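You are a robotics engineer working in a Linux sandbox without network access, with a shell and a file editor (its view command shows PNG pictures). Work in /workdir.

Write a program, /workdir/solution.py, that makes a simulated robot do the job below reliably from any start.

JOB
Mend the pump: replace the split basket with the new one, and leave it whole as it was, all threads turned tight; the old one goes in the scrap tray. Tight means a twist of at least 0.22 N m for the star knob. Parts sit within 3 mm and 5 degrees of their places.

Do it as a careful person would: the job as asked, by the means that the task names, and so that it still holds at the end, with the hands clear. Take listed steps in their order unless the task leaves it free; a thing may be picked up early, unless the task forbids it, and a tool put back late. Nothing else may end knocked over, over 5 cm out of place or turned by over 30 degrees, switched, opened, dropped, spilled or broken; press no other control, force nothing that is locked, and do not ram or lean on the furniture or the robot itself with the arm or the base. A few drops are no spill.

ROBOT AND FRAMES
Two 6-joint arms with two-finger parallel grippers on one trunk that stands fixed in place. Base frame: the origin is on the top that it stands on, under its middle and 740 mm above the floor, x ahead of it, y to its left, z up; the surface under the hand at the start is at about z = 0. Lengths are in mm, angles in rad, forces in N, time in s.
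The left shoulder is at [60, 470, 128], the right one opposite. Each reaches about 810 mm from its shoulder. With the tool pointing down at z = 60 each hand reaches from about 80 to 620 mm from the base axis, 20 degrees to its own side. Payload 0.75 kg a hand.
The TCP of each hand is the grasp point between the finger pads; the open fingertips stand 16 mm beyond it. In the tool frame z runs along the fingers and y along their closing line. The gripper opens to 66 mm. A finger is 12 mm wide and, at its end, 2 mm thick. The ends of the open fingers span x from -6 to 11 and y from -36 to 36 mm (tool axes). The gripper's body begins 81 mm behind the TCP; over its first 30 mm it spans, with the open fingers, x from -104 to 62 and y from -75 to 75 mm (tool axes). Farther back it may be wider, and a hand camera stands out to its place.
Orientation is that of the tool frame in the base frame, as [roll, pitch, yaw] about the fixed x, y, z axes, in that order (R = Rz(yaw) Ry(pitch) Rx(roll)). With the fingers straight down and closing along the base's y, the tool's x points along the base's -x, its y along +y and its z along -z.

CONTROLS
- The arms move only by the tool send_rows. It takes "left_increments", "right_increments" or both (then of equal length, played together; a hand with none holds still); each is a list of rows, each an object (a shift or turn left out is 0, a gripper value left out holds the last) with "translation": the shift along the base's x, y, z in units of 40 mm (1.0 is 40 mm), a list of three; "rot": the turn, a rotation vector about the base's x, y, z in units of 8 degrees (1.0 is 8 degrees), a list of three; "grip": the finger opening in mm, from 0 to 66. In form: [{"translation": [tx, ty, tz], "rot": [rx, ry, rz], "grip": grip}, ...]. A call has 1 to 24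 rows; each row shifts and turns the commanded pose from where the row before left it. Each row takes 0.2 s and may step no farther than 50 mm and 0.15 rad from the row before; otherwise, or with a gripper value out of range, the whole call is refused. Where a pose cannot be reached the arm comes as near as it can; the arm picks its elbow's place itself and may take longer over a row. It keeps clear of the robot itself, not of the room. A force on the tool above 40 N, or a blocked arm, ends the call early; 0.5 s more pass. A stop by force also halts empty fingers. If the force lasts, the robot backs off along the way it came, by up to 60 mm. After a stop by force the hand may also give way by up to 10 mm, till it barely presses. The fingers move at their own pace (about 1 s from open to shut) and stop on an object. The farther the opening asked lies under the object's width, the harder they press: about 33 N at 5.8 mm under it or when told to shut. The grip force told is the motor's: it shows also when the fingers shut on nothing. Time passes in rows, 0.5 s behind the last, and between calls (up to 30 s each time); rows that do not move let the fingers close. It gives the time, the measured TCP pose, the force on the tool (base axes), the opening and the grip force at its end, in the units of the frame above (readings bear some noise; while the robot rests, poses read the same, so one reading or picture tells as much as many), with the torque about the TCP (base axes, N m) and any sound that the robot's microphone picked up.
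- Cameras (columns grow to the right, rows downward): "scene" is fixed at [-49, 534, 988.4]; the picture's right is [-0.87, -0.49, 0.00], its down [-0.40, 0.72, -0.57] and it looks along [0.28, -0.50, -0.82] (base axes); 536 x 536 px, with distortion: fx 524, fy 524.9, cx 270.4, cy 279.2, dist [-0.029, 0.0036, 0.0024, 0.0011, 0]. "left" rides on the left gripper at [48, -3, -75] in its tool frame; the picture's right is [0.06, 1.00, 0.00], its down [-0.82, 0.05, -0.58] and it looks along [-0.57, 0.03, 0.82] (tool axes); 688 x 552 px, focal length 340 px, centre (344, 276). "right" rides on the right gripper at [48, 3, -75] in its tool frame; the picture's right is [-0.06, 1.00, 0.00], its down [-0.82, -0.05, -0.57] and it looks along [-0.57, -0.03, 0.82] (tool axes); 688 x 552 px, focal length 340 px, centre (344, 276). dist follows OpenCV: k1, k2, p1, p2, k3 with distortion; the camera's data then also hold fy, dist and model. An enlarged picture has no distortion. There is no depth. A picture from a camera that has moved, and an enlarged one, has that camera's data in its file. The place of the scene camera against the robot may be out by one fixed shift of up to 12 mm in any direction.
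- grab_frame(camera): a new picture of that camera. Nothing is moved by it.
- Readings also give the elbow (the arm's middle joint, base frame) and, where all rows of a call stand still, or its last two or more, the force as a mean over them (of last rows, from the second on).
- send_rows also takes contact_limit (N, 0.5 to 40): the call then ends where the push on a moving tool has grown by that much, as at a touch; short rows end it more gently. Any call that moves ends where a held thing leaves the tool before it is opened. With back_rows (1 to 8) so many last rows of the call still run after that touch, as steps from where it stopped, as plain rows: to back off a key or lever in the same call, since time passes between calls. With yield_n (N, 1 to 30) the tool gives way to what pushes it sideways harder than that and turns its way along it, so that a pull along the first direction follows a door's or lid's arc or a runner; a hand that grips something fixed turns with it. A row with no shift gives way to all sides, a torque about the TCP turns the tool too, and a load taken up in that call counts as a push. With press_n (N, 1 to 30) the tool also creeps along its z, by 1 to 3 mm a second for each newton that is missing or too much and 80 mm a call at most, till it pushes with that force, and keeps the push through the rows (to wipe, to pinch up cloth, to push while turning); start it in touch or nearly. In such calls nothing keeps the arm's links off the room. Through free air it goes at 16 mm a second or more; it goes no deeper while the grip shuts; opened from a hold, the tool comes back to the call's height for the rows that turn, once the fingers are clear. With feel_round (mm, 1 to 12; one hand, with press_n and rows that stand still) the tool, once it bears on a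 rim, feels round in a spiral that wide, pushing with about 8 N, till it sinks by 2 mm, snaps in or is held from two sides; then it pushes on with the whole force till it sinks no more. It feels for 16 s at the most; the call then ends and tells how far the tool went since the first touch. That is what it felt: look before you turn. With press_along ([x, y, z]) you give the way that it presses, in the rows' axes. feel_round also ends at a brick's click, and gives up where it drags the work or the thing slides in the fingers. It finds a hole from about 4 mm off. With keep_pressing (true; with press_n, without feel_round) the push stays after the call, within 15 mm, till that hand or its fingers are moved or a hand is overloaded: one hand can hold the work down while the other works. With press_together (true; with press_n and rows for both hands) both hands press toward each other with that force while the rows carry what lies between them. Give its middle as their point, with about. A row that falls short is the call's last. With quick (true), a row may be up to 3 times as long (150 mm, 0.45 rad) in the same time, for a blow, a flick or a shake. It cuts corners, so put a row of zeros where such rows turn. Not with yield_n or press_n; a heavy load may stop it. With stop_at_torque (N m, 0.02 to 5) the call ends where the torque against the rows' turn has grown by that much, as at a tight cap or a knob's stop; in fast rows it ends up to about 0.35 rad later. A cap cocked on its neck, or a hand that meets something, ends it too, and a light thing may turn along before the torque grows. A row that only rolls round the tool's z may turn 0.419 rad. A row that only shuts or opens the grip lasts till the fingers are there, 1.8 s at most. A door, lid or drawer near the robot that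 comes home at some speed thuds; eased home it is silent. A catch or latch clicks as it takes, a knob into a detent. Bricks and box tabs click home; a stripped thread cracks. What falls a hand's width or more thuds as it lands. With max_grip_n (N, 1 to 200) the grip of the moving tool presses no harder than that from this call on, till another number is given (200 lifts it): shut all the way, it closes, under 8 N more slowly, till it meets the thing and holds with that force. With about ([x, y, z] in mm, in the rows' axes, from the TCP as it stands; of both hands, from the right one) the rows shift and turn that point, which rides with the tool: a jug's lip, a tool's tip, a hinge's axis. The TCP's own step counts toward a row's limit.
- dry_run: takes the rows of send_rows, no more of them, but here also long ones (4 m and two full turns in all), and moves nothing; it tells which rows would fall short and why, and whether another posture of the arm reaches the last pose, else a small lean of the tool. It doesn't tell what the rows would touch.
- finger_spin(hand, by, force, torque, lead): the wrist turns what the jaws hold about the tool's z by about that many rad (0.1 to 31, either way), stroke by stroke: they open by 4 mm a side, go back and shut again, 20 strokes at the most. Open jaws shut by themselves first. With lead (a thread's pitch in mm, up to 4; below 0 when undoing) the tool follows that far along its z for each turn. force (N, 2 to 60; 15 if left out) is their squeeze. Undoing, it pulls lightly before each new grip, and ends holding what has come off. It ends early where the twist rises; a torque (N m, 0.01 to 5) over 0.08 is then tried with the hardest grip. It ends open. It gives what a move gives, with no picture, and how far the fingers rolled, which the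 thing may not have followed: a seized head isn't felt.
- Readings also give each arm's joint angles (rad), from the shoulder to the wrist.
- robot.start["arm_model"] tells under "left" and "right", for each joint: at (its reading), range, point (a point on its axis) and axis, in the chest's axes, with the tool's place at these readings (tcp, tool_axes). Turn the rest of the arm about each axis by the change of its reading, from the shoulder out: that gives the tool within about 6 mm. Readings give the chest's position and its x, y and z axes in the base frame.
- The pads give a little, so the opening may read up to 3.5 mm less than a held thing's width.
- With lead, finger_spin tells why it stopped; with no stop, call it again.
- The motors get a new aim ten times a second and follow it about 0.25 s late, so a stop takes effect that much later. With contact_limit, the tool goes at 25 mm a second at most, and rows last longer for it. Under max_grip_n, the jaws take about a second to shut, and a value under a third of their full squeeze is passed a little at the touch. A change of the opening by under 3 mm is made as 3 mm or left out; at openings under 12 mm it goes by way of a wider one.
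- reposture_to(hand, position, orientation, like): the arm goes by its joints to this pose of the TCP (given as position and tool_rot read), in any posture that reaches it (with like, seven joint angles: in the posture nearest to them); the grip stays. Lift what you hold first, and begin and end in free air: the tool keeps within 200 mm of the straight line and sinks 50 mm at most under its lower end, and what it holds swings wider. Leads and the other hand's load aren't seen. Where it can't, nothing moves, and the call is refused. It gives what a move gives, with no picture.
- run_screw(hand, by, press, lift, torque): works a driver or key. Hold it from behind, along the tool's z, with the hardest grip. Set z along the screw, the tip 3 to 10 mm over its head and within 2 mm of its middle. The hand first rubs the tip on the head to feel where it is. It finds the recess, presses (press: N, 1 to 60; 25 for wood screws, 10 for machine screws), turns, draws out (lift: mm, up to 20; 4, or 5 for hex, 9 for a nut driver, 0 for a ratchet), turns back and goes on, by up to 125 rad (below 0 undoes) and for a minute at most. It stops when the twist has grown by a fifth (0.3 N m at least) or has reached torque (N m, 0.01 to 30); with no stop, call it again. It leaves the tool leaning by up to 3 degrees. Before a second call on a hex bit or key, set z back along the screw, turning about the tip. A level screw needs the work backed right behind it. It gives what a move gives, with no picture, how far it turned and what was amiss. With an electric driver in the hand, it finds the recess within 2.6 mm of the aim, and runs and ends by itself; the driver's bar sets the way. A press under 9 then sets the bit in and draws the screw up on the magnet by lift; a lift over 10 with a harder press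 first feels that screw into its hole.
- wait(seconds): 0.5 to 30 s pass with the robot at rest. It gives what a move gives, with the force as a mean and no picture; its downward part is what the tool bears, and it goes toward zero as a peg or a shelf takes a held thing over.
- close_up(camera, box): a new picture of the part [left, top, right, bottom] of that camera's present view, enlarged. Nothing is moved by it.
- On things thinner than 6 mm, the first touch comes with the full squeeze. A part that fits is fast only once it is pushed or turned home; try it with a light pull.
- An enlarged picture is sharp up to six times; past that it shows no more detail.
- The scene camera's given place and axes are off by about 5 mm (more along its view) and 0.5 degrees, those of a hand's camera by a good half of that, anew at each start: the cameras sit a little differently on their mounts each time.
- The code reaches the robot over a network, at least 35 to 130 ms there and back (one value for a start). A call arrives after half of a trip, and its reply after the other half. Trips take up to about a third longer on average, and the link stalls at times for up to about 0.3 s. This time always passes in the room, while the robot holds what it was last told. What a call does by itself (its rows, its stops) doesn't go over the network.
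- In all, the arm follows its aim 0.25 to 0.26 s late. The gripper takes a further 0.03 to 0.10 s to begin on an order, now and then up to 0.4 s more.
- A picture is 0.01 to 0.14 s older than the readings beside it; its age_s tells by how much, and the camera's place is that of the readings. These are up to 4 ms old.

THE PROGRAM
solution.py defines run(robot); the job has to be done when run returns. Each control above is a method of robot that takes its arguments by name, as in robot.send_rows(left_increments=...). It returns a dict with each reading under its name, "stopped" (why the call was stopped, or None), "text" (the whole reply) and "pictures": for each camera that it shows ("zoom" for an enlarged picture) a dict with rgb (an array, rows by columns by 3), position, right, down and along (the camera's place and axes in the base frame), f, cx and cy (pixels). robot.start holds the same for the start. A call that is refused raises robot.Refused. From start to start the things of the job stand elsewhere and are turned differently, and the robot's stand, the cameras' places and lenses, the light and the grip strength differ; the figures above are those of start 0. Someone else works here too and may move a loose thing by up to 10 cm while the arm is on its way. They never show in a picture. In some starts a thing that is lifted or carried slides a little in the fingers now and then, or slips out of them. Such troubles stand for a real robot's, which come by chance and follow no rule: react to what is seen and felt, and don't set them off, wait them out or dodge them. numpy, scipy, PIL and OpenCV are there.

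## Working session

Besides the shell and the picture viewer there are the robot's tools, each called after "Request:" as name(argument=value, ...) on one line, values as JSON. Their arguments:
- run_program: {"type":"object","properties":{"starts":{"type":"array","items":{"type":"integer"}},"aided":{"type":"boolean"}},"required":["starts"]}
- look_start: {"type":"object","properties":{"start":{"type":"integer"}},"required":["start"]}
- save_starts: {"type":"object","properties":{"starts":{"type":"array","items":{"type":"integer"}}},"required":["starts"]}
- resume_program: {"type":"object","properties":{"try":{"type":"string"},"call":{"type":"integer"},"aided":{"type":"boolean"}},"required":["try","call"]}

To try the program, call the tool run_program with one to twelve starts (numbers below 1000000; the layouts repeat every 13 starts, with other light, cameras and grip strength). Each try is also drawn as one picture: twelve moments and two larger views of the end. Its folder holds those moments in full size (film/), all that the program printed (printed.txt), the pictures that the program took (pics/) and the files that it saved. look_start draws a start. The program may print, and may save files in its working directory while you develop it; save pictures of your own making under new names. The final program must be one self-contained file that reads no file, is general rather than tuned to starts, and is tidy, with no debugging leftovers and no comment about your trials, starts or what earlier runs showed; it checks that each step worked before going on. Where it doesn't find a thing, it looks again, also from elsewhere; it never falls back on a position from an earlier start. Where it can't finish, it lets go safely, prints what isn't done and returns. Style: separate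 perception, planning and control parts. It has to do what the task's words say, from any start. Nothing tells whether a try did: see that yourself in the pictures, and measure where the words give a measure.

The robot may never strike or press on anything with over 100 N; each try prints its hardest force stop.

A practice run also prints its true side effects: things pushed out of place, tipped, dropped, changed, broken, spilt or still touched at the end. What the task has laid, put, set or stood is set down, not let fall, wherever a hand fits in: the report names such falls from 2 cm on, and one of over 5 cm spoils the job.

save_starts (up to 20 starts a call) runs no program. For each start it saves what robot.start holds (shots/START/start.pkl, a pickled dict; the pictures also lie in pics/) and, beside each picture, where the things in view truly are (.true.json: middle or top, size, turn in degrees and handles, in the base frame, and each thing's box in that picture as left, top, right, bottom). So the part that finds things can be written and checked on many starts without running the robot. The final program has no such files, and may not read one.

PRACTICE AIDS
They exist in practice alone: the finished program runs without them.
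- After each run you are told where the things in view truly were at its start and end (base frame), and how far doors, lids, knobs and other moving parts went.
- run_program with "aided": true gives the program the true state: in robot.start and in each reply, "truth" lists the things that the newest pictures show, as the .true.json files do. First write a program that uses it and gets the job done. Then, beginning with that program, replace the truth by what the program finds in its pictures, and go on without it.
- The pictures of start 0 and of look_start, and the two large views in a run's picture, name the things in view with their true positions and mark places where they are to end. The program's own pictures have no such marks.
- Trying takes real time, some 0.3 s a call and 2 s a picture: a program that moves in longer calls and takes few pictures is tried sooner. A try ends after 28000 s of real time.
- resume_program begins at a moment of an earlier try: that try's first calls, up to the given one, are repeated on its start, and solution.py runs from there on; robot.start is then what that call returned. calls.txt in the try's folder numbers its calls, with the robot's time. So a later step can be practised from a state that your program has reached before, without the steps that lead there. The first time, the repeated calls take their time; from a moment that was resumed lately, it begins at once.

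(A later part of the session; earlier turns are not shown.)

```bash
cd /workdir && cat src/m_hand.py
```

```text
# =============================================================================
# Control: what one hand does with its camera and its fingers
# =============================================================================

NUDGED, SET_DOWN, MOVED, GUESSED = (1.5, 0.5), (4, 2), (12, 5), (25, 6)     # how far a thing may be off: mm, degrees
FIRM, STRONG, MEDIUM, LIGHT, FAINT = 200, 20, 12, 8, 2                      # grips, N
EMPTY = 0.8                                                                 # shut fingers that read less hold nothing
SNUG, TIGHT = 0.14, 0.42                                                    # twists on a knob, N m
PROBES = ((0, 0), (1, 0), (-1, 0), (0, 0), (2, 0), (-2, 0), (0, 1), (0, -1),    # where to feel for a fit, by its play
          (1, 1), (-1, -1), (1, -1), (-1, 1))


def fit_part(view, kind, frame, doubt, pivot, others=(), radius=15):
    """Fit a part whose pose is roughly known; a knob may be turned any way."""
    turns = (0, -20, 20) if kind is STAR_KNOB else (0,)
    return best_of([search_shape(view, kind.shape, frame @ upright(0, 0, 0, turn * DEG), doubt, pivot, others, radius)
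                    for turn in turns])


class Hand:
    def __init__(self, arm, world, planner):
        self.arm, self.side, self.world, self.planner = arm, arm.side, world, planner
        self.part = self.hold = None    # what is held, and its pose in the tool's frame

    # --- going ---

    def points(self):
        """Points on the hand and its load, in the tool's frame."""
        load = [] if self.part is None else [transform(self.hold, self.part.kind.shape.skin())]
        return np.vstack([hand_points(self.arm.opening)] + load)

    def way_to(self, goal):
        return self.planner.route(self.side, self.arm.tool, goal, self.points(), self.world.things() + NO_GO)

    def travel(self, goal):
        """Go to a pose, clear of everything."""
        route = self.way_to(goal)
        if not route:
            raise Mishap(f"the {self.side} hand has no clear way")
        self.arm.sweep(route)

    def rest(self, swing=0.0):
        goal = self.planner.rest_pose(self.side, swing)
        if length(difference(goal, self.arm.tool) * [1, 1, 1, 200, 200, 200]) > 45:
            self.travel(goal)

    def look_at(self, point, distance):
        for goal in self.planner.look_poses(self.side, point, distance):
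            route = self.way_to(goal)
            if route:
                self.arm.sweep(route)
                return self.view()
        raise Mishap(f"the {self.side} hand can't get a look")

    # --- seeing ---

    def view(self):
        """A new picture, from which the hold of a held part is corrected."""
        view = self.arm.view()
        if self.part is not None:
            self.see_hold(view)
        return view

    def see_hold(self, view):
        tool, kind = self.arm.tool, self.part.kind
        if self.arm.opening < EMPTY:
            raise Mishap(f"the {self.part.name} slipped out of the fingers")
        axes = np.kron(np.eye(2), (tool @ self.hold)[:3, :3] @ level_axes(inverse(self.hold)))
        doubt = axes @ spread(0.6 if kind is CLAMP_BAR else 2.5, 0.5, 3, 1, 4, 1) @ axes.T
        if kind is STAR_KNOB:
            doubt += spread(0, 0, 0, 2, 2, 12)
        fit = fit_part(view, kind, tool @ self.hold, doubt, transform(tool @ self.hold, UP * kind.handle), radius=30)
        if fit.is_good(0.5):
            self.hold = inverse(tool) @ fit.frame
        return fit.is_good(0.5)

    def in_the_way(self, part=None):
        """What may hide a loose part, or else the pump, as (shape, frame) pairs."""
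        things = self.world.loose() if part is None else self.world.things(part)
        held = [] if self.part is None else [(self.part.kind.shape, self.arm.tool @ self.hold)]
        return [(things, np.eye(4))] + held

    def see_pump(self, view, drifts=(NUDGED,), guess=None, but=None):
        """Correct the pump's place; tells whether the picture shows it."""
        for drift in drifts:
            frame = self.arm.locate(view, self.world.pump_shape(but), self.world.pump if guess is None else guess,
                                    drift, self.in_the_way())
            if frame is not None:
                self.world.pump = frame
                return True
        return False

    def see_loose(self, view, part, drift=MOVED, guess=None):
        """Correct the place of a part that is not on its seat; tells whether the picture shows it."""
        if guess is None and part.fallen:
            fit = fit_freely(view, part.kind, part.frame, self.in_the_way(part), 60)
            frame = fit.frame if fit.is_good(part.kind.support) else None
        else:
            frame, others = part.frame if guess is None else guess, self.in_the_way(part)
            if part.kind is STRAINER_BASKET and drift != SET_DOWN:
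                frame = frame @ handle_turn(view, self.arm.match(view, BASKET, frame, drift, others)[0].frame)
            frame = self.arm.locate(view, part.kind.shape, frame, drift, others, part.kind.support)
        if frame is not None:
            part.frame = frame
        return frame is not None

    def see_mount(self, view, part, doubt):
        """Correct where a part sits on the pump; tells whether the picture shows it."""
        frame = self.world.frame_of(part)
        others = [(self.world.pump_shape(part), self.world.pump)]
        fit = fit_part(view, part.kind, frame, doubt, transform(frame, UP * part.kind.handle), others)
        if not fit.is_good(0.55):
            return False
        height, part.mount = part.mount[2, 3], inverse(self.world.pump) @ fit.frame
        if part.kind is STAR_KNOB and abs(part.mount[2, 3] - height) < 2.5:
            part.mount[2, 3] = height   # the count of its turns tells this far better than a picture
        return True

    def see_closely(self, part):
        """Correct the place of a part that is under the hand."""
        view = self.view()
        if part.mount is None:
            seen = self.see_loose(view, part, SET_DOWN)
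        else:
            self.see_pump(view)
            seen = self.see_mount(view, part, spread(1.5, 1.5, 1, 0.3, 0.3, 12 if part.kind is STAR_KNOB else 1))
        if not seen:
            raise Mishap(f"the {part.name} is not where it was")

    # --- taking ---

    def reach(self, part, hold):
        """Put the open fingers round a part; gives the tool's axes there."""
        arm, world, kind = self.arm, self.world, part.kind
        before = world.frame_of(part)
        arm.grip(opening_for(part))
        self.travel(backed(before @ inverse(hold)))
        self.see_closely(part)
        frame = world.frame_of(part)
        shift = transform(frame, UP * kind.handle) - transform(before, UP * kind.handle)
        grasp = frame @ inverse(hold) if part.flat else shifted(before @ inverse(hold), shift)
        arm.settle(backed(grasp), 3.0, tries=2)
        for _ in range(2):
            arm.glide(grasp, 8)
            if arm.tool[2, 3] < grasp[2, 3] + 6:
                break
        else:
            raise Mishap(f"the fingers met something at the {part.name}")
        arm.settle(grasp, 1.0, pad_of(kind), tries=4)
        return grasp[:3, :3]

    def clasp(self, part, force):
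        """Shut the fingers on a part; gives the hold."""
        hold = inverse(self.arm.tool) @ self.world.frame_of(part)
        if not (EMPTY if part.fallen else part.kind.width - 4.5) <= self.arm.grip(0, force) <= part.width + 4.5:
            raise Mishap(f"the fingers missed the {part.name}")
        return hold if part.fallen else shifted(hold, (0, -transform(hold, UP * part.kind.handle)[1], 0))

    def adopt(self, part, hold):
        self.part, self.hold, self.arm.load = part, hold, part.kind.weight
        part.frame, part.mount, part.tight, part.cramped = None, None, False, False

    def lift(self, height, guarded):
        """Draw the held part straight up; where guarded, bit by bit, letting go if it is caught."""
        arm, name = self.arm, self.part.name
        start = arm.tool
        for rise in (7, 16, 28) if guarded else ():
            arm.glide(shifted(start, UP * rise), 5, free=False)
            if arm.tool[2, 3] < start[2, 3] + rise - 9:
                arm.glide(start, 5, free=False)
                self.let_go()
                raise Mishap(f"the {name} is caught")
        arm.glide(shifted(start, UP * height), 10)

    def take(self, part, hold):
        on_pump, raised = part.mount is not None, self.world.frame_of(part)[2, 3] > RIM_Z / 2
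        axes = self.reach(part, hold)
        if on_pump and part.kind is STAR_KNOB:
            Knobwork(self, part, axes).unscrew()
        else:
            self.adopt(part, self.clasp(part, FIRM))
            self.lift(lift_for(part, on_pump), on_pump or raised)
        self.view()

    def come_clear(self, part):
        """Get away from the work on a part after a mishap, with the part if it is still held."""
        arm = self.arm
        if self.part is not None and arm.grip(0, FIRM) < EMPTY:
            self.let_go()
        if self.part is None:
            arm.grip(OPEN)
            if arm.tool[2, 3] < 300:
                self.withdraw()
            return
        frame = arm.tool @ self.hold
        on_pump = length((frame - self.world.pump @ part.seat)[:2, 3]) < 40
        rise = (part.seat[2, 3] if on_pump else 0.0) + lift_for(part, on_pump) - frame[2, 3]
        if rise > 5:
            self.lift(rise, on_pump and rise > 28)
        self.view()

    # --- putting ---

    def over(self, frame, height):
        """The tool pose that holds the part so high over frame."""
        return shifted(frame, UP * height) @ inverse(self.hold)

    def height_over(self, frame):
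        return (self.arm.tool @ self.hold)[2, 3] - frame[2, 3]

    def lower(self, frame, beyond):
        """Lower the held part toward frame, and up to beyond mm past it, till it bears; gives its height over frame."""
        height = aim = self.height_over(frame)
        while aim > -beyond and height - aim < 4 + np.clip(height - 1, 0, 3):
            aim = min(aim, height + 2) - 3
            self.arm.glide(self.over(frame, aim), 4, free=False)
            height = self.height_over(frame)
        return height

    def let_go(self):
        """Open the fingers; gives where the part was."""
        frame, part = self.arm.tool @ self.hold, self.part
        self.arm.relax()
        self.arm.grip(min(OPEN, max(self.arm.opening + 16, opening_for(part))))
        self.part, self.hold, self.arm.load, part.trail = None, None, 0.0, frame[:3, 3]
        return frame

    def withdraw(self):
        self.arm.glide(backed(self.arm.tool))

    def hover(self, places, on_pump):
        """Carry the held part to over the first of the places to which there is a way; gives that one."""
        for frame in places[:12]:
            route = self.way_to(self.over(frame, lift_for(self.part, on_pump) + (0 if on_pump else frame[2, 3])))
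            if route:
                self.arm.sweep(route)
                return frame
        raise Mishap(f"the {self.side} hand can't get to a place for the {self.part.name}")

    def set_down(self, frame):
        """Stand the held part on the table or in the tray."""
        part = self.part
        self.view()
        self.arm.glide(self.over(frame, 12))
        if not -14 < self.lower(frame, 22) < 10:
            self.world.table.rule_out(frame[:3, 3])
            raise Mishap(f"the {part.name} finds no stand there")
        part.frame = levelled(self.let_go(), frame[2, 3])
        self.withdraw()

    def fit_on(self, frame):
        """Put the held part on the pump."""
        arm, world, part, kind = self.arm, self.world, self.part, self.part.kind
        mount = shifted(inverse(world.pump) @ frame, UP * THREAD * (kind is STAR_KNOB))
        self.see_pump(self.view(), (NUDGED, MOVED))
        for offset in PROBES:
            arm.settle(self.over(world.pump @ mount, self.height_over(world.pump @ mount)), 3.0, tries=1)
            arm.glide(self.over(world.pump @ mount, kind.entry + 5), 8)
            self.see_pump(self.view())
            frame = shifted(world.pump @ mount, level_axes(arm.tool)[:, :2] @ offset * 1.4 * kind.play)
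            arm.settle(self.over(frame, kind.entry + 3), 0.7 * kind.play, self.hold[:3, 3])
            if self.lower(frame, 8) < min(4.0, 0.6 * kind.entry):
                part.mount = mount
                if kind is not STAR_KNOB:
                    self.let_go()
                    return self.withdraw()
                if Knobwork(self, part, arm.tool[:3, :3]).takes_thread():
                    return self.screw_home(part, True)
        raise Mishap(f"the {part.name} does not go into its place")

    def screw_home(self, knob, on_thread):
        """Screw down a knob that is on its stud; if it turns out not to be on the thread, it is left in the hand."""
        holds = self.planner.holds(self.side, knob, self.world.frame_of(knob), True)
        if not holds:
            raise Mishap("the star knob is out of reach")
        work = Knobwork(self, knob, self.reach(knob, holds[0][1]))
        if on_thread or not work.comes_off():
            work.screw()
            self.withdraw()


class Knobwork:
    """A hand at a knob on its stud.  Its turn counts clockwise from above, from the tool axes of the grasp."""

    def __init__(self, hand, knob, axes):
        self.hand, self.arm, self.world, self.knob, self.axes = hand, hand.arm, hand.world, knob, axes
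        self.swing = hand.planner.swing(hand.side, self.world.frame_of(knob), axes)
        self.unseen = 0.0   # how far the knob has been turned since the last look at it

    @property
    def turn(self):
        return wrap(bearing(self.axes[:, 1]) - bearing(self.arm.tool[:3, 1]))

    def grasp(self, turn):
        return grasp_of(STAR_KNOB, self.world.frame_of(self.knob), turn_z(-turn) @ self.axes)

    def spin(self, turn, pace=0.41, press=0.0, **options):
        """Bring the hand round the knob's axis to a turn; tells whether a torque limit ended that."""
        if hangs_straight(self.axes):
            return self.arm.roll(turn - self.turn, pace, **options)
        return self.arm.orbit(self.world.frame_of(self.knob)[:3, 3], turn - self.turn, pace, press, **options)

    def look(self):
        """Correct the pump's place by the knob's."""
        knob, before = self.knob, self.knob.mount
        if not self.hand.see_mount(self.hand.view(), knob, spread(1.5, 1.5, 2, 0.1, 0.1, 12)):
            raise Mishap("the star knob is not where it was")
        shift = self.world.pump[:3, :3] @ (knob.mount - before)[:3, 3]
        self.world.pump = shifted(self.world.pump, shift * (1, 1, 0))
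        knob.mount = upright(*before[:2, 3], knob.mount[2, 3], yaw_of(knob.mount))
        self.unseen = 0.0

    def regrip(self, turn):
        """Let go and bring the open fingers round to a turn."""
        self.spin(turn, grip=opening_for(self.knob))
        if self.unseen > 1.5 * TURN:
            self.look()
        self.arm.settle(self.grasp(turn), 1.3, tries=3)
        self.arm.settle(self.grasp(turn), 3.0, tries=4)

    def stroke(self, turn, force, limit, pace=0.41, press=0.0):
        """Grip the knob and go to a turn, or till the twist has grown by limit; gives the angle and whether it has."""
        knob, before = self.knob, self.turn
        stiff = self.spin(turn, pace, press, grip=0, max_grip_n=force, stop_at_torque=limit)
        if abs(self.arm.opening - STAR_KNOB.width) > 4.5:
            raise Mishap("the fingers missed the star knob")
        angle = self.turn - before
        height = np.clip(knob.mount[2, 3] - angle * PITCH / TURN, KNOB_Z, KNOB_Z + THREAD)
        knob.mount = levelled(knob.mount @ upright(0, 0, 0, -angle), height)
        centred = length((self.arm.tool - self.grasp(self.turn))[:2, 3]) < 3
        self.unseen += abs(angle) if centred else math.inf
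        return abs(angle), stiff

    def comes_off(self):
        """Draw the knob up with a grip too faint to lift the pump; tells whether it is still in the fingers then."""
        hand, arm, knob = self.hand, self.arm, self.knob
        start, hold = arm.tool, hand.clasp(knob, FAINT)
        with suppress(Mishap):
            for rise in (27, 33):
                if arm.tool[2, 3] < start[2, 3] + 23:
                    arm.glide(shifted(start, UP * rise), 5, free=False)
        if arm.tool[2, 3] > start[2, 3] + 21 and arm.opening > STAR_KNOB.width - 3:
            hand.adopt(knob, hold)
            arm.grip(0, FIRM)
            return True
        arm.grip(opening_for(self.knob))
        self.unseen = math.inf
        return False

    def takes_thread(self):
        """Start the held knob, pressed on its stud, on the thread; where it doesn't take, it ends held over it."""
        self.hand.part = None
        self.stroke(0.6, FIRM, TIGHT, 0.2, 2.0)
        self.arm.relax()
        return not self.comes_off()

    def unscrew(self):
        """Turn the knob off its stud, so that it comes free in the middle of the final stroke; ends holding it."""
        final = min(self.swing, 1.6)
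        left = (KNOB_Z + THREAD - self.knob.mount[2, 3]) / PITCH * TURN + final / 2
        if left < 1.5 * TURN and self.comes_off():
            return
        turned = 0.0
        while turned < 2.5 * THREAD / PITCH * TURN:
            start, last = min(left, self.swing), left < max(self.swing, final + 0.1)
            self.regrip(start)
            angle, stiff = self.stroke(0.0 if last else max(-self.swing, start - left + final),
                                       *((STRONG, 2.0) if turned < 2 else (LIGHT, TIGHT)))
            turned, left = turned + max(angle, 0.5), left - angle
            if last or stiff:
                if self.comes_off():
                    return
                left = max(left, final)
        raise Mishap("the star knob does not come off")

    def screw(self):
        """Turn the knob down its thread and tighten it."""
        turned = 0.0
        while turned < 1.6 * THREAD / PITCH * TURN:
            self.regrip(-self.swing)
            left = (self.knob.mount[2, 3] - KNOB_Z) / PITCH * TURN
            pace = 0.41 if left > 2 * self.swing + 0.5 else 0.11
            angle, stiff = self.stroke(self.swing, MEDIUM, SNUG, pace, 0.0 if turned else 2.0)
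            turned += max(angle, 0.5)
            if (stiff or self.arm.twist > SNUG) and self.tighten():
                self.knob.mount, self.knob.tight = levelled(self.knob.mount, KNOB_Z), True
                return
        raise Mishap("the star knob does not go tight")

    def tighten(self):
        """Turn the knob slowly, grip by grip, till it stands the due twist; gives up if it still runs freely."""
        arm = self.arm
        self.unseen = math.inf
        for _ in range(6):
            self.regrip(0.0)
            arm.grip(0, FIRM)
            twists = [0.0]
            while len(twists) <= 10 and twists[-1] < TIGHT:
                arm.roll(0.03)
                twists.append(arm.twist)
            if len(twists) <= 7:
                arm.grip(opening_for(self.knob))
                return True
            if max(twists[-3:]) < SNUG:
                break
        return False
```

```bash
cd /workdir && cat src/k_arm.py
```

```text
# =============================================================================
# Control: one arm
# =============================================================================


class Mishap(Exception):
    """Something went wrong that another try may put right."""


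class Failure(Exception):
    """The job can't go on."""


class Friction:
    """Learns where each joint comes to rest against its aim.

    A Kalman filter for each joint: an offset, a sag under the arm's weight, and the
    slack by which the joint trails its aim in the direction in which it last moved.
    """

    SIZE = np.array([1.2, 3.0, 2.0, 1.3, 1.5, 1.3]) / 1000   # scatter of a joint's stopping place, rad

    def __init__(self):
        self.state = np.array([[0, 0, 3], [4, 12, 19], [2, 3, 6], [0, 0, 3], [0, 0, 4], [0, 0, 3.5]]) / 1000
        self.doubt = np.array([np.diag((size * np.array([1.5, 1.5, 1.5])) ** 2) for size in self.SIZE])

    @staticmethod
    def terms(burden, way):
        return np.c_[np.ones(6), burden / 500, -way]

    def lag(self, burden, way):
        return (self.state * self.terms(burden, way)).sum(1)

    def learn(self, burden, way, miss, travel):
        """Take in by how much a move missed; after a long one the joints' swing has a part in that."""
        self.doubt[:, 0, 0] += self.SIZE ** 2 * (0.06 + 0.3 * min(travel, 1.0))
        self.doubt[:, 2, 2] += self.SIZE ** 2 * 0.02
        for joint in np.flatnonzero(way):
            terms = self.terms(burden, way)[joint]
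            shared = self.doubt[joint] @ terms
            gain = shared / (terms @ shared + (self.SIZE[joint] * min(1 + 12 * travel, 6)) ** 2)
            self.state[joint] += gain * np.clip(miss[joint], -0.015, 0.015)
            self.doubt[joint] -= np.outer(gain, shared)


class Arm:
    """Moves one arm in true poses, making up for its joints' friction and its pose error."""

    def __init__(self, robot, side):
        self.robot, self.side = robot, side
        self.chain = Chain(robot.start, side)
        self.error = HandError(self.chain)
        self.friction = Friction()
        self.reply = robot.start
        self.mount = inverse(self.read) @ View(robot.start["pictures"][side]).frame   # of the camera
        self.samples = [robot.start["pictures"][side]]
        self.aim = None     # the commanded pose, while it is known
        self.load = 0.0     # weight in the hand, N

    # --- readings ---

    def reading(self, name):
        return self.reply[f"{self.side}_{name}"]

    @property
    def read(self):
        return pose(self.reading("position"), Rotation.from_euler("xyz", self.reading("tool_rot")).as_matrix())

    @property
    def q(self):
        return self.chain.angles(self.read)

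    @property
    def opening(self):
        return self.reading("gripper_width")

    @property
    def twist(self):
        """The torque that the hand exerts about its fingers' direction."""
        return -float(self.read[:3, 2] @ self.reading("torque"))

    @property
    def tool(self):
        """The true pose of the tool, as well as it is known."""
        read = self.read
        return nudge(self.error.at(self.q, self.load), read[:3, 3]) @ read

    def to_read(self, tool):
        """What the motors read when the tool truly is at this pose."""
        read = tool
        for _ in range(3):
            error = self.error.at(self.chain.angles(read), self.load)
            read = pose(tool[:3, 3] - error[:3], rotation(-error[3:]) @ tool[:3, :3])
        return read

    # --- commands ---

    def send(self, steps, grip=None, **options):
        """Play pose steps as rows, after a row that sets the grip; tells whether a torque limit ended them."""
        rows = [{"translation": [float(v) for v in step[:3] / 40], "rot": [float(v) for v in step[3:] / (8 * DEG)]}
                for step in steps]
        if grip is not None:
            rows.insert(0, {"grip": float(grip)})
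        for step in steps:
            self.aim = nudge(step, self.aim[:3, 3]) @ self.aim
        for first in range(0, len(rows), 24):
            try:
                self.reply = self.robot.send_rows(**{f"{self.side}_increments": rows[first:first + 24]}, **options)
            except self.robot.Refused as refusal:
                self.aim = None
                raise Mishap(str(refusal)) from refusal
            stopped, short = self.reply["stopped"], any("out of reach" in key for key in self.reply)
            if stopped or short:
                self.aim = None
                if stopped and "stop_at_torque" in options and "torque" in stopped:
                    return True
                if stopped and "arm on something" in stopped:
                    raise Failure(f"the {self.side} arm is blocked")
                raise Mishap(stopped or f"the {self.side} arm fell short")
        return False

    def sync(self):
        """Give the arm an absolute aim where it is, if its commanded pose is not known."""
        if self.aim is None:
            self.aim = self.chain.tool(self.q - self.friction.lag(self.chain.burden(self.q), np.zeros(6)))
            angles = Rotation.from_matrix(self.aim[:3, :3]).as_euler("xyz")
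            with suppress(self.robot.Refused):
                self.reply = self.robot.reposture_to(hand=self.side, position=self.aim[:3, 3].tolist(),
                                                     orientation=angles.tolist(),
                                                     like=list(self.reading("joint angles")))

    def drive(self, postures, free=True, **options):
        """Go through joint angles, one set a row, each joint's aim leading it by its slack; like send.

        The lead is taken out at the end, or the joints would creep on. Their friction is
        learnt from where they end, unless the way may not be free and they got stuck.
        """
        self.sync()
        begin = due = self.q
        aims, way = [], np.zeros(6)
        for wanted in postures:
            moves = np.abs(wanted - due) > 0.0006
            way, due = np.where(moves, np.sign(wanted - due), way), np.where(moves, wanted, due)
            aims.append(due - self.friction.lag(self.chain.burden(due), way))
        burden, before, steps = self.chain.burden(due), self.aim, []
        for aim in aims + aims[-1:] * 2 + [due - self.friction.lag(burden, np.zeros(6))]:
            after = self.chain.tool(self.chain.allowed(aim))
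            step = difference(after, before)
            parts = math.ceil(max(length(step[:3]) / 48, length(step[3:]) / 0.145, 1e-9))
            steps += [step / parts] * parts
            before = after
        if self.send(steps, **options):
            return True
        miss = self.q - due
        if free and np.abs(miss).max() > 0.04:
            self.aim = None
        elif free or length(miss[1:3]) < 0.5 * length((due - begin)[1:3]):
            self.friction.learn(burden, way, miss, length((due - begin)[1:3]))
        return False

    @staticmethod
    def shares(change, pace):
        """How far along a move each row ends, with a soft start and stop."""
        count = max(1, math.ceil(1.3 * max(length(change[:3]) / pace, length(change[3:]) / min(0.14, pace / 150))))
        shares = np.arange(1, count + 1) / count
        return shares - 0.05 * np.sin(TURN * shares)

    def glide(self, goal, pace=12.0, free=True):
        """Move the tool straight to a true pose, at most pace mm a row."""
        begin = self.read
        change = difference(self.to_read(goal), begin)
        poses = [nudge(change * share, begin[:3, 3]) @ begin for share in self.shares(change, pace)]
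        self.drive([self.chain.angles(read) for read in poses], free)

    def sweep(self, goals, pace=38.0):
        """Go by the joints through true poses."""
        postures = [self.q]
        for goal in goals:
            begin, end = postures[-1], self.chain.angles(self.to_read(goal))
            change = self.chain.jacobian((begin + end) / 2) @ (end - begin)
            postures += [begin + (end - begin) * share for share in self.shares(change, pace)]
        self.drive(postures[1:])

    def trim(self, goal, point=(0, 0, 0), free=True):
        """Make a small move to a true pose, with most care for a point of the tool.

        A big joint that has little to do stays put and the wrist makes up for it.
        """
        q = self.q
        wanted = self.chain.angles(self.to_read(goal)) - q
        held = np.abs(wanted) < [0.003, 0.004, 0.003, 0, 0, 0]
        jacobian = self.chain.jacobian(q)
        jacobian[:3] += np.cross(jacobian[3:].T, goal[:3, :3] @ point).T
        jacobian *= np.array([1, 1, 0.3, 50, 50, 90])[:, None]
        change = np.zeros(6)
        change[~held] = np.linalg.lstsq(jacobian[:, ~held], jacobian @ wanted, rcond=0.02)[0]
        self.drive([q + change / 2, q + change], free)

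    def is_at(self, goal, within, point=(0, 0, 0)):
        """Whether a point of the tool is within so many mm of its place sideways, and the rest near enough."""
        tool = self.tool
        miss, turn = transform(goal, point) - transform(tool, point), difference(goal, tool)[3:]
        return (length(miss[:2]) < within and abs(miss[2]) < within + 1.2
                and abs(turn[2]) < within / 90 and length(turn[:2]) < (0.6 + within / 2) * DEG)

    def settle(self, goal, within=1.0, point=(0, 0, 0), tries=6):
        """Creep up to a true pose."""
        for _ in range(tries):
            if self.is_at(goal, within, point):
                return
            if length(goal[:3, 3] - self.tool[:3, 3]) > 8:
                self.glide(goal)
            else:
                self.trim(goal, point)

    def relax(self):
        """Stop pressing."""
        self.drive([self.q], free=False)

    def roll(self, angle, pace=0.41, **options):
        """Turn the wrist alone about the tool's z; tells whether a torque limit ended that."""
        self.sync()
        count = max(1, math.ceil(abs(angle) / pace))
        return self.send([np.r_[0, 0, 0, self.aim[:3, 2] * angle / count]] * count, **options)

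    def orbit(self, pivot, angle, pace, press, **options):
        """Turn the tool, aiming press mm too low, clockwise about the vertical through pivot; like roll."""
        begin, change = shifted(self.tool, -UP * press), np.r_[0, 0, 0, -UP * angle]
        tools = [nudge(change * share, pivot) @ begin for share in self.shares(change, 150 * pace)]
        return self.drive([self.chain.angles(self.to_read(tool)) for tool in tools], False, **options)

    def grip(self, opening, force=200):
        self.send([], grip=opening, max_grip_n=force)
        return self.opening

    # --- camera ---

    def picture(self):
        return self.robot.grab_frame(camera=self.side)["pictures"][self.side]

    def view(self):
        """A new picture from the hand's camera, with the fingers masked out."""
        tool = self.tool
        view = View(self.picture(), tool @ self.mount)
        mask_fingers(view, tool, self.opening)
        return view

    def calibrate(self):
        """Find how the camera sits on the hand, with one more picture of the open fingers; tells if that worked."""
        self.samples.append(self.picture())
        mount = camera_mount(self.samples, self.mount)
        if mount is not None:
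            self.mount = mount
        return mount is not None

    def match(self, view, shape, frame, drift, others=()):
        """Fit an upright shape in the hand's picture.

        drift (mm, degrees) is how far the thing may lie from frame on its level. Gives the
        fit and the covariances of the hand's error and of the drift, about the TCP.
        """
        pivot = self.tool[:3, 3]
        own = self.error.doubt(self.q, self.load) + spread(0.3, 0.3, 0.3, 0.1, 0.1, 0.1)
        lever = np.eye(6)
        lever[:3, 3:] = np.cross(np.eye(3), pivot - frame[:3, 3]).T
        loose = lever @ spread(drift[0], drift[0], 0, 0, 0, drift[1]) @ lever.T
        depth = max(80.0, view.project(transform(frame, shape.edges[:, :3].mean(0)))[1])
        radius = 1000 * math.sqrt(np.trace(own[3:, 3:])) + 1000 * math.sqrt(np.trace((own + loose)[:3, :3]) / 3) / depth
        fit = search_shape(view, shape, frame, 2 * own + loose, pivot, others, int(np.clip(radius, 9, 120)))
        return fit, own, loose

    def locate(self, view, shape, frame, drift, others=(), support=0.55):
        """The frame of an upright shape in the hand's picture, or None where it isn't within the drift.

        What is seen is shared between the thing's place and the hand's error, and the
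        view's own pose is corrected.
        """
        tool = self.tool
        fit, own, loose = self.match(view, shape, frame, drift, others)
        if not fit.is_good(support) or fit.merit < 1.9 or len(visible_edges(view, shape, frame, others)) < 20:
            return None
        noise = np.linalg.inv(fit.information / 3 + np.linalg.inv(100 * (own + loose)))
        noise += spread(0.15, 0.15, 0.15, 0.05, 0.05, 0.05)
        seen = difference(fit.frame @ inverse(frame) @ tool, tool)
        share = np.linalg.solve(own + loose + noise, seen)
        if seen @ share > 40:
            return None
        self.error.learn(self.q, self.load, difference(frame @ inverse(fit.frame) @ tool, self.read), noise + loose)
        view.frame = self.tool @ self.mount
        return levelled(nudge(loose @ share, tool[:3, 3]) @ frame, frame[2, 3])
```

```bash
cd /workdir && cat src/z_main.py src/n_scout.py
```

```text
# =============================================================================
# Control: the job
# =============================================================================


class Job:
    def __init__(self, robot):
        self.world = world = World()
        arms = [Arm(robot, side) for side in ("left", "right")]
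        self.planner = Planner(world, {arm.side: arm.chain for arm in arms})
        self.hands = {arm.side: Hand(arm, world, self.planner) for arm in arms}
        self.scout = Scout(robot, world, self.hands)
        self.steps = ([(part, ANYWHERE) for part in world.knobs + [world.bar, world.lid]] + [(world.old, TRAY_PLACE)]
                      + [(part, SEAT) for part in [world.new, world.lid, world.bar] + world.knobs])

    def run(self):
        self.prepare()
        self.work()
        self.scout.review()
        if not self.is_in_tray(self.world.old):
            self.steps.append((self.world.old, TRAY_PLACE))
            self.work()

    def work(self):
        while self.steps:
            self.bring(*self.steps[0])
            self.steps.pop(0)

    def prepare(self):
        self.scout.survey()
        for swings, spacing in (((45, 0), SPACING), ((90, 20), SPACING), ((), LEAST_SPACING)):
            self.scout.map_table(swings)
            self.planner.spacing = spacing
            if self.planner.keep_berths():
                return
        raise Failure("there is no room on the table for the parts")

    def bring(self, part, goal):
        """Carry a part, and put right what goes wrong, till it is seen at its goal."""
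        trouble = None
        for _ in range(12):
            try:
                if trouble is not None:
                    self.empty_hand(part)
                    self.scout.track(part)
                    trouble = None
                else:
                    self.carry(part, goal)
                if self.has_arrived(part, goal):
                    return
            except Mishap as mishap:
                print(f"While bringing the {part.name} to the {goal}: {mishap}.")
                trouble = mishap
        raise Failure(str(trouble or f"the {part.name} does not come to rest at its place"))

    def plan(self, part, goal):
        """The way to carry a part; failing one, all is looked at again, and then any spot and hold will do."""
        way = self.planner.carry(part, goal)
        if way is None:
            self.scout.take_stock()
            self.scout.map_table((70, 35, 0))
            way = self.planner.carry(part, goal)
        if way is None:
            self.planner.spacing, part.cramped, part.berth = LEAST_SPACING, True, None
            way = self.planner.carry(part, goal)
        if way is None:
            raise Failure(f"no hand can bring the {part.name} to the {goal}")
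        return way

    def carry(self, part, goal):
        """Take a part to its goal, or a stage toward it."""
        scout = self.scout
        scout.review()
        side = self.plan(part, goal).side
        if goal == TRAY_PLACE:
            scout.find(self.world.tray)
        if goal == SEAT or part.mount is not None:
            scout.find_pump(side)
        if part.mount is None:
            scout.find(part, side)
        way = self.plan(part, goal)
        hand, fallen = scout.engage(way.side), part.fallen
        if goal == SEAT and part.kind is STAR_KNOB and part.mount is not None and not part.tight:
            hand.screw_home(part, False)
        else:
            hand.take(part, way.hold)
        if hand.part is not None:
            self.put(hand, way.goal, way.relay)
            if fallen:
                scout.track(part)
            elif way.goal != SEAT:
                hand.see_closely(part)

    def put(self, hand, goal, place=None):
        """Bring the held part to a place at its goal, planning anew where things have been moved meanwhile."""
        for _ in range(3):
            options = self.planner.places(hand.side, hand.part, hand.hold, goal) if place is None else [(0.0, place)]
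            place = hand.hover([frame for _, frame in options], goal == SEAT)
            if not self.scout.review():
                break
            place = None
        else:
            raise Mishap("things don't stay where they are")
        if goal == SEAT:
            hand.fit_on(place)
        else:
            hand.set_down(place)

    def empty_hand(self, part):
        hand = self.scout.hand
        hand.come_clear(part)
        if hand.part is not None:
            self.put(hand, ANYWHERE)

    def has_arrived(self, part, goal):
        if goal == SEAT:
            return part.mount is not None and (part.tight or part.kind is not STAR_KNOB) and self.is_seated(part)
        if part.frame is None or goal == ANYWHERE:
            return part.frame is not None and not part.fallen
        if length((part.frame - self.world.tray.frame)[:2, 3]) < 110:
            self.scout.find(self.world.tray, self.scout.hand.side)
        return self.is_in_tray(part)

    def is_in_tray(self, part):
        middle = within(self.world.tray.frame, transform(part.frame, part.kind.middle))
        return np.abs(middle[:2]).max() < 40 and middle[2] < 72

    def is_seated(self, part):
        """Look at how a part sits on the pump."""
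        if not self.scout.sees_on_pump(part):
            raise Mishap(f"the {part.name} is not on the pump")
        miss = difference(part.mount, part.seat)
        turn = wrap(yaw_of(part.mount) - yaw_of(part.seat), part.kind.period) if part.kind.flat else 0.0
        if length(miss[:2]) > 4.5 or abs(miss[2]) > 2.8 or max(lean_of(part.mount), abs(turn)) > 4 * DEG:
            return False
        part.mount, part.berth = levelled(part.mount, part.seat[2, 3]), None
        return True

    def leave(self):
        """Set down what is still held and take the hands away."""
        for _ in range(3 if self.steps and self.scout.hand is not None else 0):
            with suppress(Mishap, Failure):
                self.empty_hand(self.steps[0][0])
                break
        for hand in self.hands.values():
            with suppress(Mishap, Failure):
                hand.rest()


def run(robot):
    job = Job(robot)
    try:
        job.run()
    except (Failure, Mishap) as trouble:
        print(f"Stopped: {trouble}.")
        print("Not done: " + "; ".join(f"{part.name} to the {goal}" for part, goal in job.steps) + ".")
    job.leave()


# =============================================================================
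# Control: finding things
# =============================================================================


class Scout:
    """Finds things: any camera may guess where one is, a hand's camera makes sure."""

    MIDDLE = np.array([200.0, 0.0, 0.0])

    def __init__(self, robot, world, hands):
        self.robot, self.world, self.hands = robot, world, hands
        self.shift = np.zeros(3)    # of the scene camera from its given place
        self.hand = None            # the one at work
        self.reviewed = None        # the overview in which things were last checked

    def engage(self, side):
        """A hand, once the other one is out of its way."""
        for other in self.hands.values():
            if other.side != side:
                other.rest()
        self.hand = self.hands[side]
        return self.hand

    def nearest(self, point, sides=None):
        return min(sides or self.hands, key=lambda side: length(point - self.hands[side].arm.chain.shoulder))

    def overview(self):
        """A new picture from the scene camera, with the arms masked out."""
        view = View(self.robot.grab_frame(camera="scene")["pictures"]["scene"])
        view.frame = shifted(view.frame, self.shift)
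        for hand in self.hands.values():
            marks = hand.arm.chain.middle_line(hand.arm.q)
            for first in range(len(marks) - 1):
                view.block(marks[first:first + 2], 50)
            view.block(transform(hand.arm.read, hand.points()), 10)
        return view

    def views(self, near):
        """Pictures to search in, each with the middle and half the side of the area that it is good for."""
        if near is not None:
            with suppress(Mishap):
                yield self.engage(self.nearest(near)).look_at(near * (1, 1, 0), 400), near * (1, 1, 0), 250
        for hand in self.hands.values():
            hand.rest()
        if self.reviewed is not None:
            yield self.overview().changed_since(self.reviewed), self.MIDDLE, 520
        yield self.overview(), self.MIDDLE, 520
        for swing in (40, 0, 75):
            for side in self.hands:
                hand = self.engage(side)
                hand.rest(swing * DEG)
                view = hand.view()
                yield view, (view.eye + 350 * view.frame[:3, 2]) * (1, 1, 0), 300
            yield self.overview(), self.MIDDLE, 520
        for side, hand in self.hands.items():
            shoulder = hand.arm.chain.shoulder * (1, 1, 0)
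            point = shoulder + (110, -math.copysign(110, shoulder[1]), 0)
            with suppress(Mishap):
                yield self.engage(side).look_at(point, 400), point, 250

    def guesses(self, shape, period, near, taken=()):
        """Frames at which a shape seems to stand, away from the taken ones, as long as there are views."""
        for view, centre, half in self.views(near):
            for fit in candidates(view, shape, period, centre, half, taken)[:2]:
                if fit.is_good(0.35, 16):
                    yield levelled(fit.frame, 0.0)

    def find_pump(self, side=None, but=None):
        """Make sure of the pump's place, first with the given hand; but is a part that may have come off it."""
        world = self.world
        if side is not None:
            hand = self.engage(side)
            if hand.see_pump(hand.look_at(transform(world.pump, UP * 200), 260), (NUDGED, MOVED), but=but):
                return
        for guess in self.guesses(world.pump_shape(but), TURN, None if side is None else world.pump[:3, 3]):
            hand = self.engage(self.nearest(guess[:3, 3]))
            with suppress(Mishap):
                if hand.see_pump(hand.look_at(transform(guess, UP * 200), 290), (GUESSED,), guess, but):
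                    return
        raise Failure("the pump is nowhere to be seen")

    def find(self, part, side=None):
        """Make sure of the place of a part that is not on the pump."""
        def shows(side, guess, drift):
            hand, top = self.engage(side), transform(part.frame if guess is None else guess, 2 * part.kind.middle)
            with suppress(Mishap):
                return hand.see_loose(hand.look_at(top, 280), part, drift, guess)

        if part.frame is not None:
            part.trail = part.frame[:3, 3]
            if shows(side or self.nearest(part.trail), None, MOVED):
                return
            if part.kind.leans:
                return self.search(part)
        for guess in self.guesses(part.kind.shape, part.kind.period, part.trail, self.world.twins(part)):
            if shows(self.nearest(guess[:3, 3]), guess, GUESSED):
                return
        raise Failure(f"the {part.name} is nowhere to be seen")

    def sightings(self, view, part, centre, half):
        """Fits of a part that may lie in any way up to half mm from centre, best first; its twin is masked out."""
        world = self.world
        for twin in world.twins(part):
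            view.block(transform(twin, part.kind.shape.skin()), 3)
        areas = world.landing_areas(part, centre, half)
        return fallen_candidates(view, part.kind, areas, [(world.things(part), np.eye(4))])

    def inspect(self, part, side, point, support):
        """Look closely for a part near a point; gives its support there, and takes in how it lies if that will do."""
        world, hand = self.world, self.engage(side)
        view = hand.look_at(point, 230)
        if length((point - world.pump[:3, 3])[:2]) < 150:
            hand.see_pump(view, but=part)
        fits = [fit_freely(view, part.kind, guess.frame, hand.in_the_way(part), 9)
                for guess in self.sightings(view, part, point, 100)[:6]]
        fits = by_merit(fit for fit in fits
                        if fit.count > 0.3 * len(part.kind.whole.edges) and world.could_rest(part, fit.frame))
        if fits and fits[0].support >= support:
            frame = fits[0].frame
            world.note_landing(part, frame)
            if lean_of(frame) < 12 * DEG and frame[2, 3] < 12 and not part.cramped:
                hand.see_loose(view, part, GUESSED, levelled(frame, 0.0))
        return fits[0].support if fits else 0.0

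    def search(self, part):
        """Find a part, from its trail outward, however it lies; a poor match counts if there is no good one."""
        kind, tried = part.kind, []
        for view, centre, half in self.views(part.trail):
            for guess in self.sightings(view, part, centre, half)[:6]:
                point, support = transform(guess.frame, kind.middle), 0.0
                used = [side for _, side, other in tried if length(point - other) < 60]
                if (len(used) < 1 + (guess.support >= kind.proof) and guess.is_good(0.45, 40)
                        and self.world.table.clearance(point) > -30):
                    side = self.nearest(point, set(self.hands) - set(used))
                    with suppress(Mishap):
                        support = self.inspect(part, side, point, kind.proof)
                    if support >= kind.proof:
                        return
                    tried.append((support, side, point))
        fair = kind.support + 0.05
        for support, side, point in sorted(tried, key=lambda trial: -trial[0]):
            if support >= fair and self.inspect(part, side, point, fair) >= fair:
                return
        raise Failure(f"the {part.name} is nowhere to be seen")

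    def sees_on_pump(self, part):
        """Look at how a part sits on the pump; tells whether it is there."""
        view = self.hand.look_at(transform(self.world.frame_of(part), UP * part.kind.handle), 200)
        self.hand.see_pump(view, (NUDGED, MOVED), but=part)
        return self.hand.see_mount(view, part, spread(3, 3, 4, 3, 3, 4))

    def track(self, part):
        """Find out where a part is after a mishap."""
        world = self.world
        if world.frame_of(part) is not None:
            part.trail = world.frame_of(part)[:3, 3]
        if part.frame is None and length((part.trail - (world.pump @ part.seat)[:3, 3])[:2]) < 80:
            part.mount = part.seat
            self.find_pump(self.hand.side, part)
        self.search(part)

    def review(self):
        """Follow, from the scene camera, things that have been moved; tells whether there were any."""
        world, view = self.world, self.overview()
        news, self.reviewed = view.changed_since(self.reviewed), view
        pump = followed(view, news, world.pump_shape(), TURN, 0.65, world.pump, [], [(world.loose(), np.eye(4))])
        moved, world.pump = pump is not world.pump, pump
        for part in world.standing():
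            kind, others = part.kind, [(world.things(part), np.eye(4))]
            frame = followed(view, news, kind.shape, kind.period, kind.proof, part.frame, world.twins(part), others)
            if frame is not part.frame and (kind is SCRAP_TRAY or has_colour(view, kind, frame, others)):
                moved, part.frame = True, frame
        return moved

    def take_stock(self):
        """Make sure of the places of all that stands about."""
        self.find_pump(self.nearest(self.world.pump[:3, 3]))
        for part in self.world.standing():
            self.find(part)

    @staticmethod
    def calibrate(hand):
        for swing in (20, 0, 50):
            hand.rest(swing * DEG)
            if hand.arm.calibrate():
                return
        raise Failure(f"the {hand.side} camera does not show its fingers")

    def survey(self):
        """Find the pump, the new basket and the tray."""
        world = self.world
        for side in self.hands:
            self.calibrate(self.engage(side))
        self.find_pump()
        self.find_pump(max(self.hands, key=lambda side: side != self.nearest(world.pump[:3, 3])))
        for hand in self.hands.values():
            hand.rest()
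        view = self.overview()
        fit = search_shape(view, world.pump_shape(), world.pump, spread(20, 20, 0.1, 0.01, 0.01, 0.01), radius=24)
        if fit.is_good(0.4):
            self.shift = (world.pump - fit.frame)[:3, 3]
        self.find(world.new)
        self.find(world.tray)
        self.reviewed = view

    def map_table(self, swings):
        """Add what the cameras show of the bare table, with each arm swung in by these angles (degrees)."""
        world = self.world
        for side in self.hands:
            hand = self.engage(side)
            for swing in swings:
                hand.rest(swing * DEG)
                for view, weight in ((self.overview(), 0.3), (hand.view(), 1.0)):
                    world.table.observe(view, weight, world.things(), world.things() + ROBOT)
```

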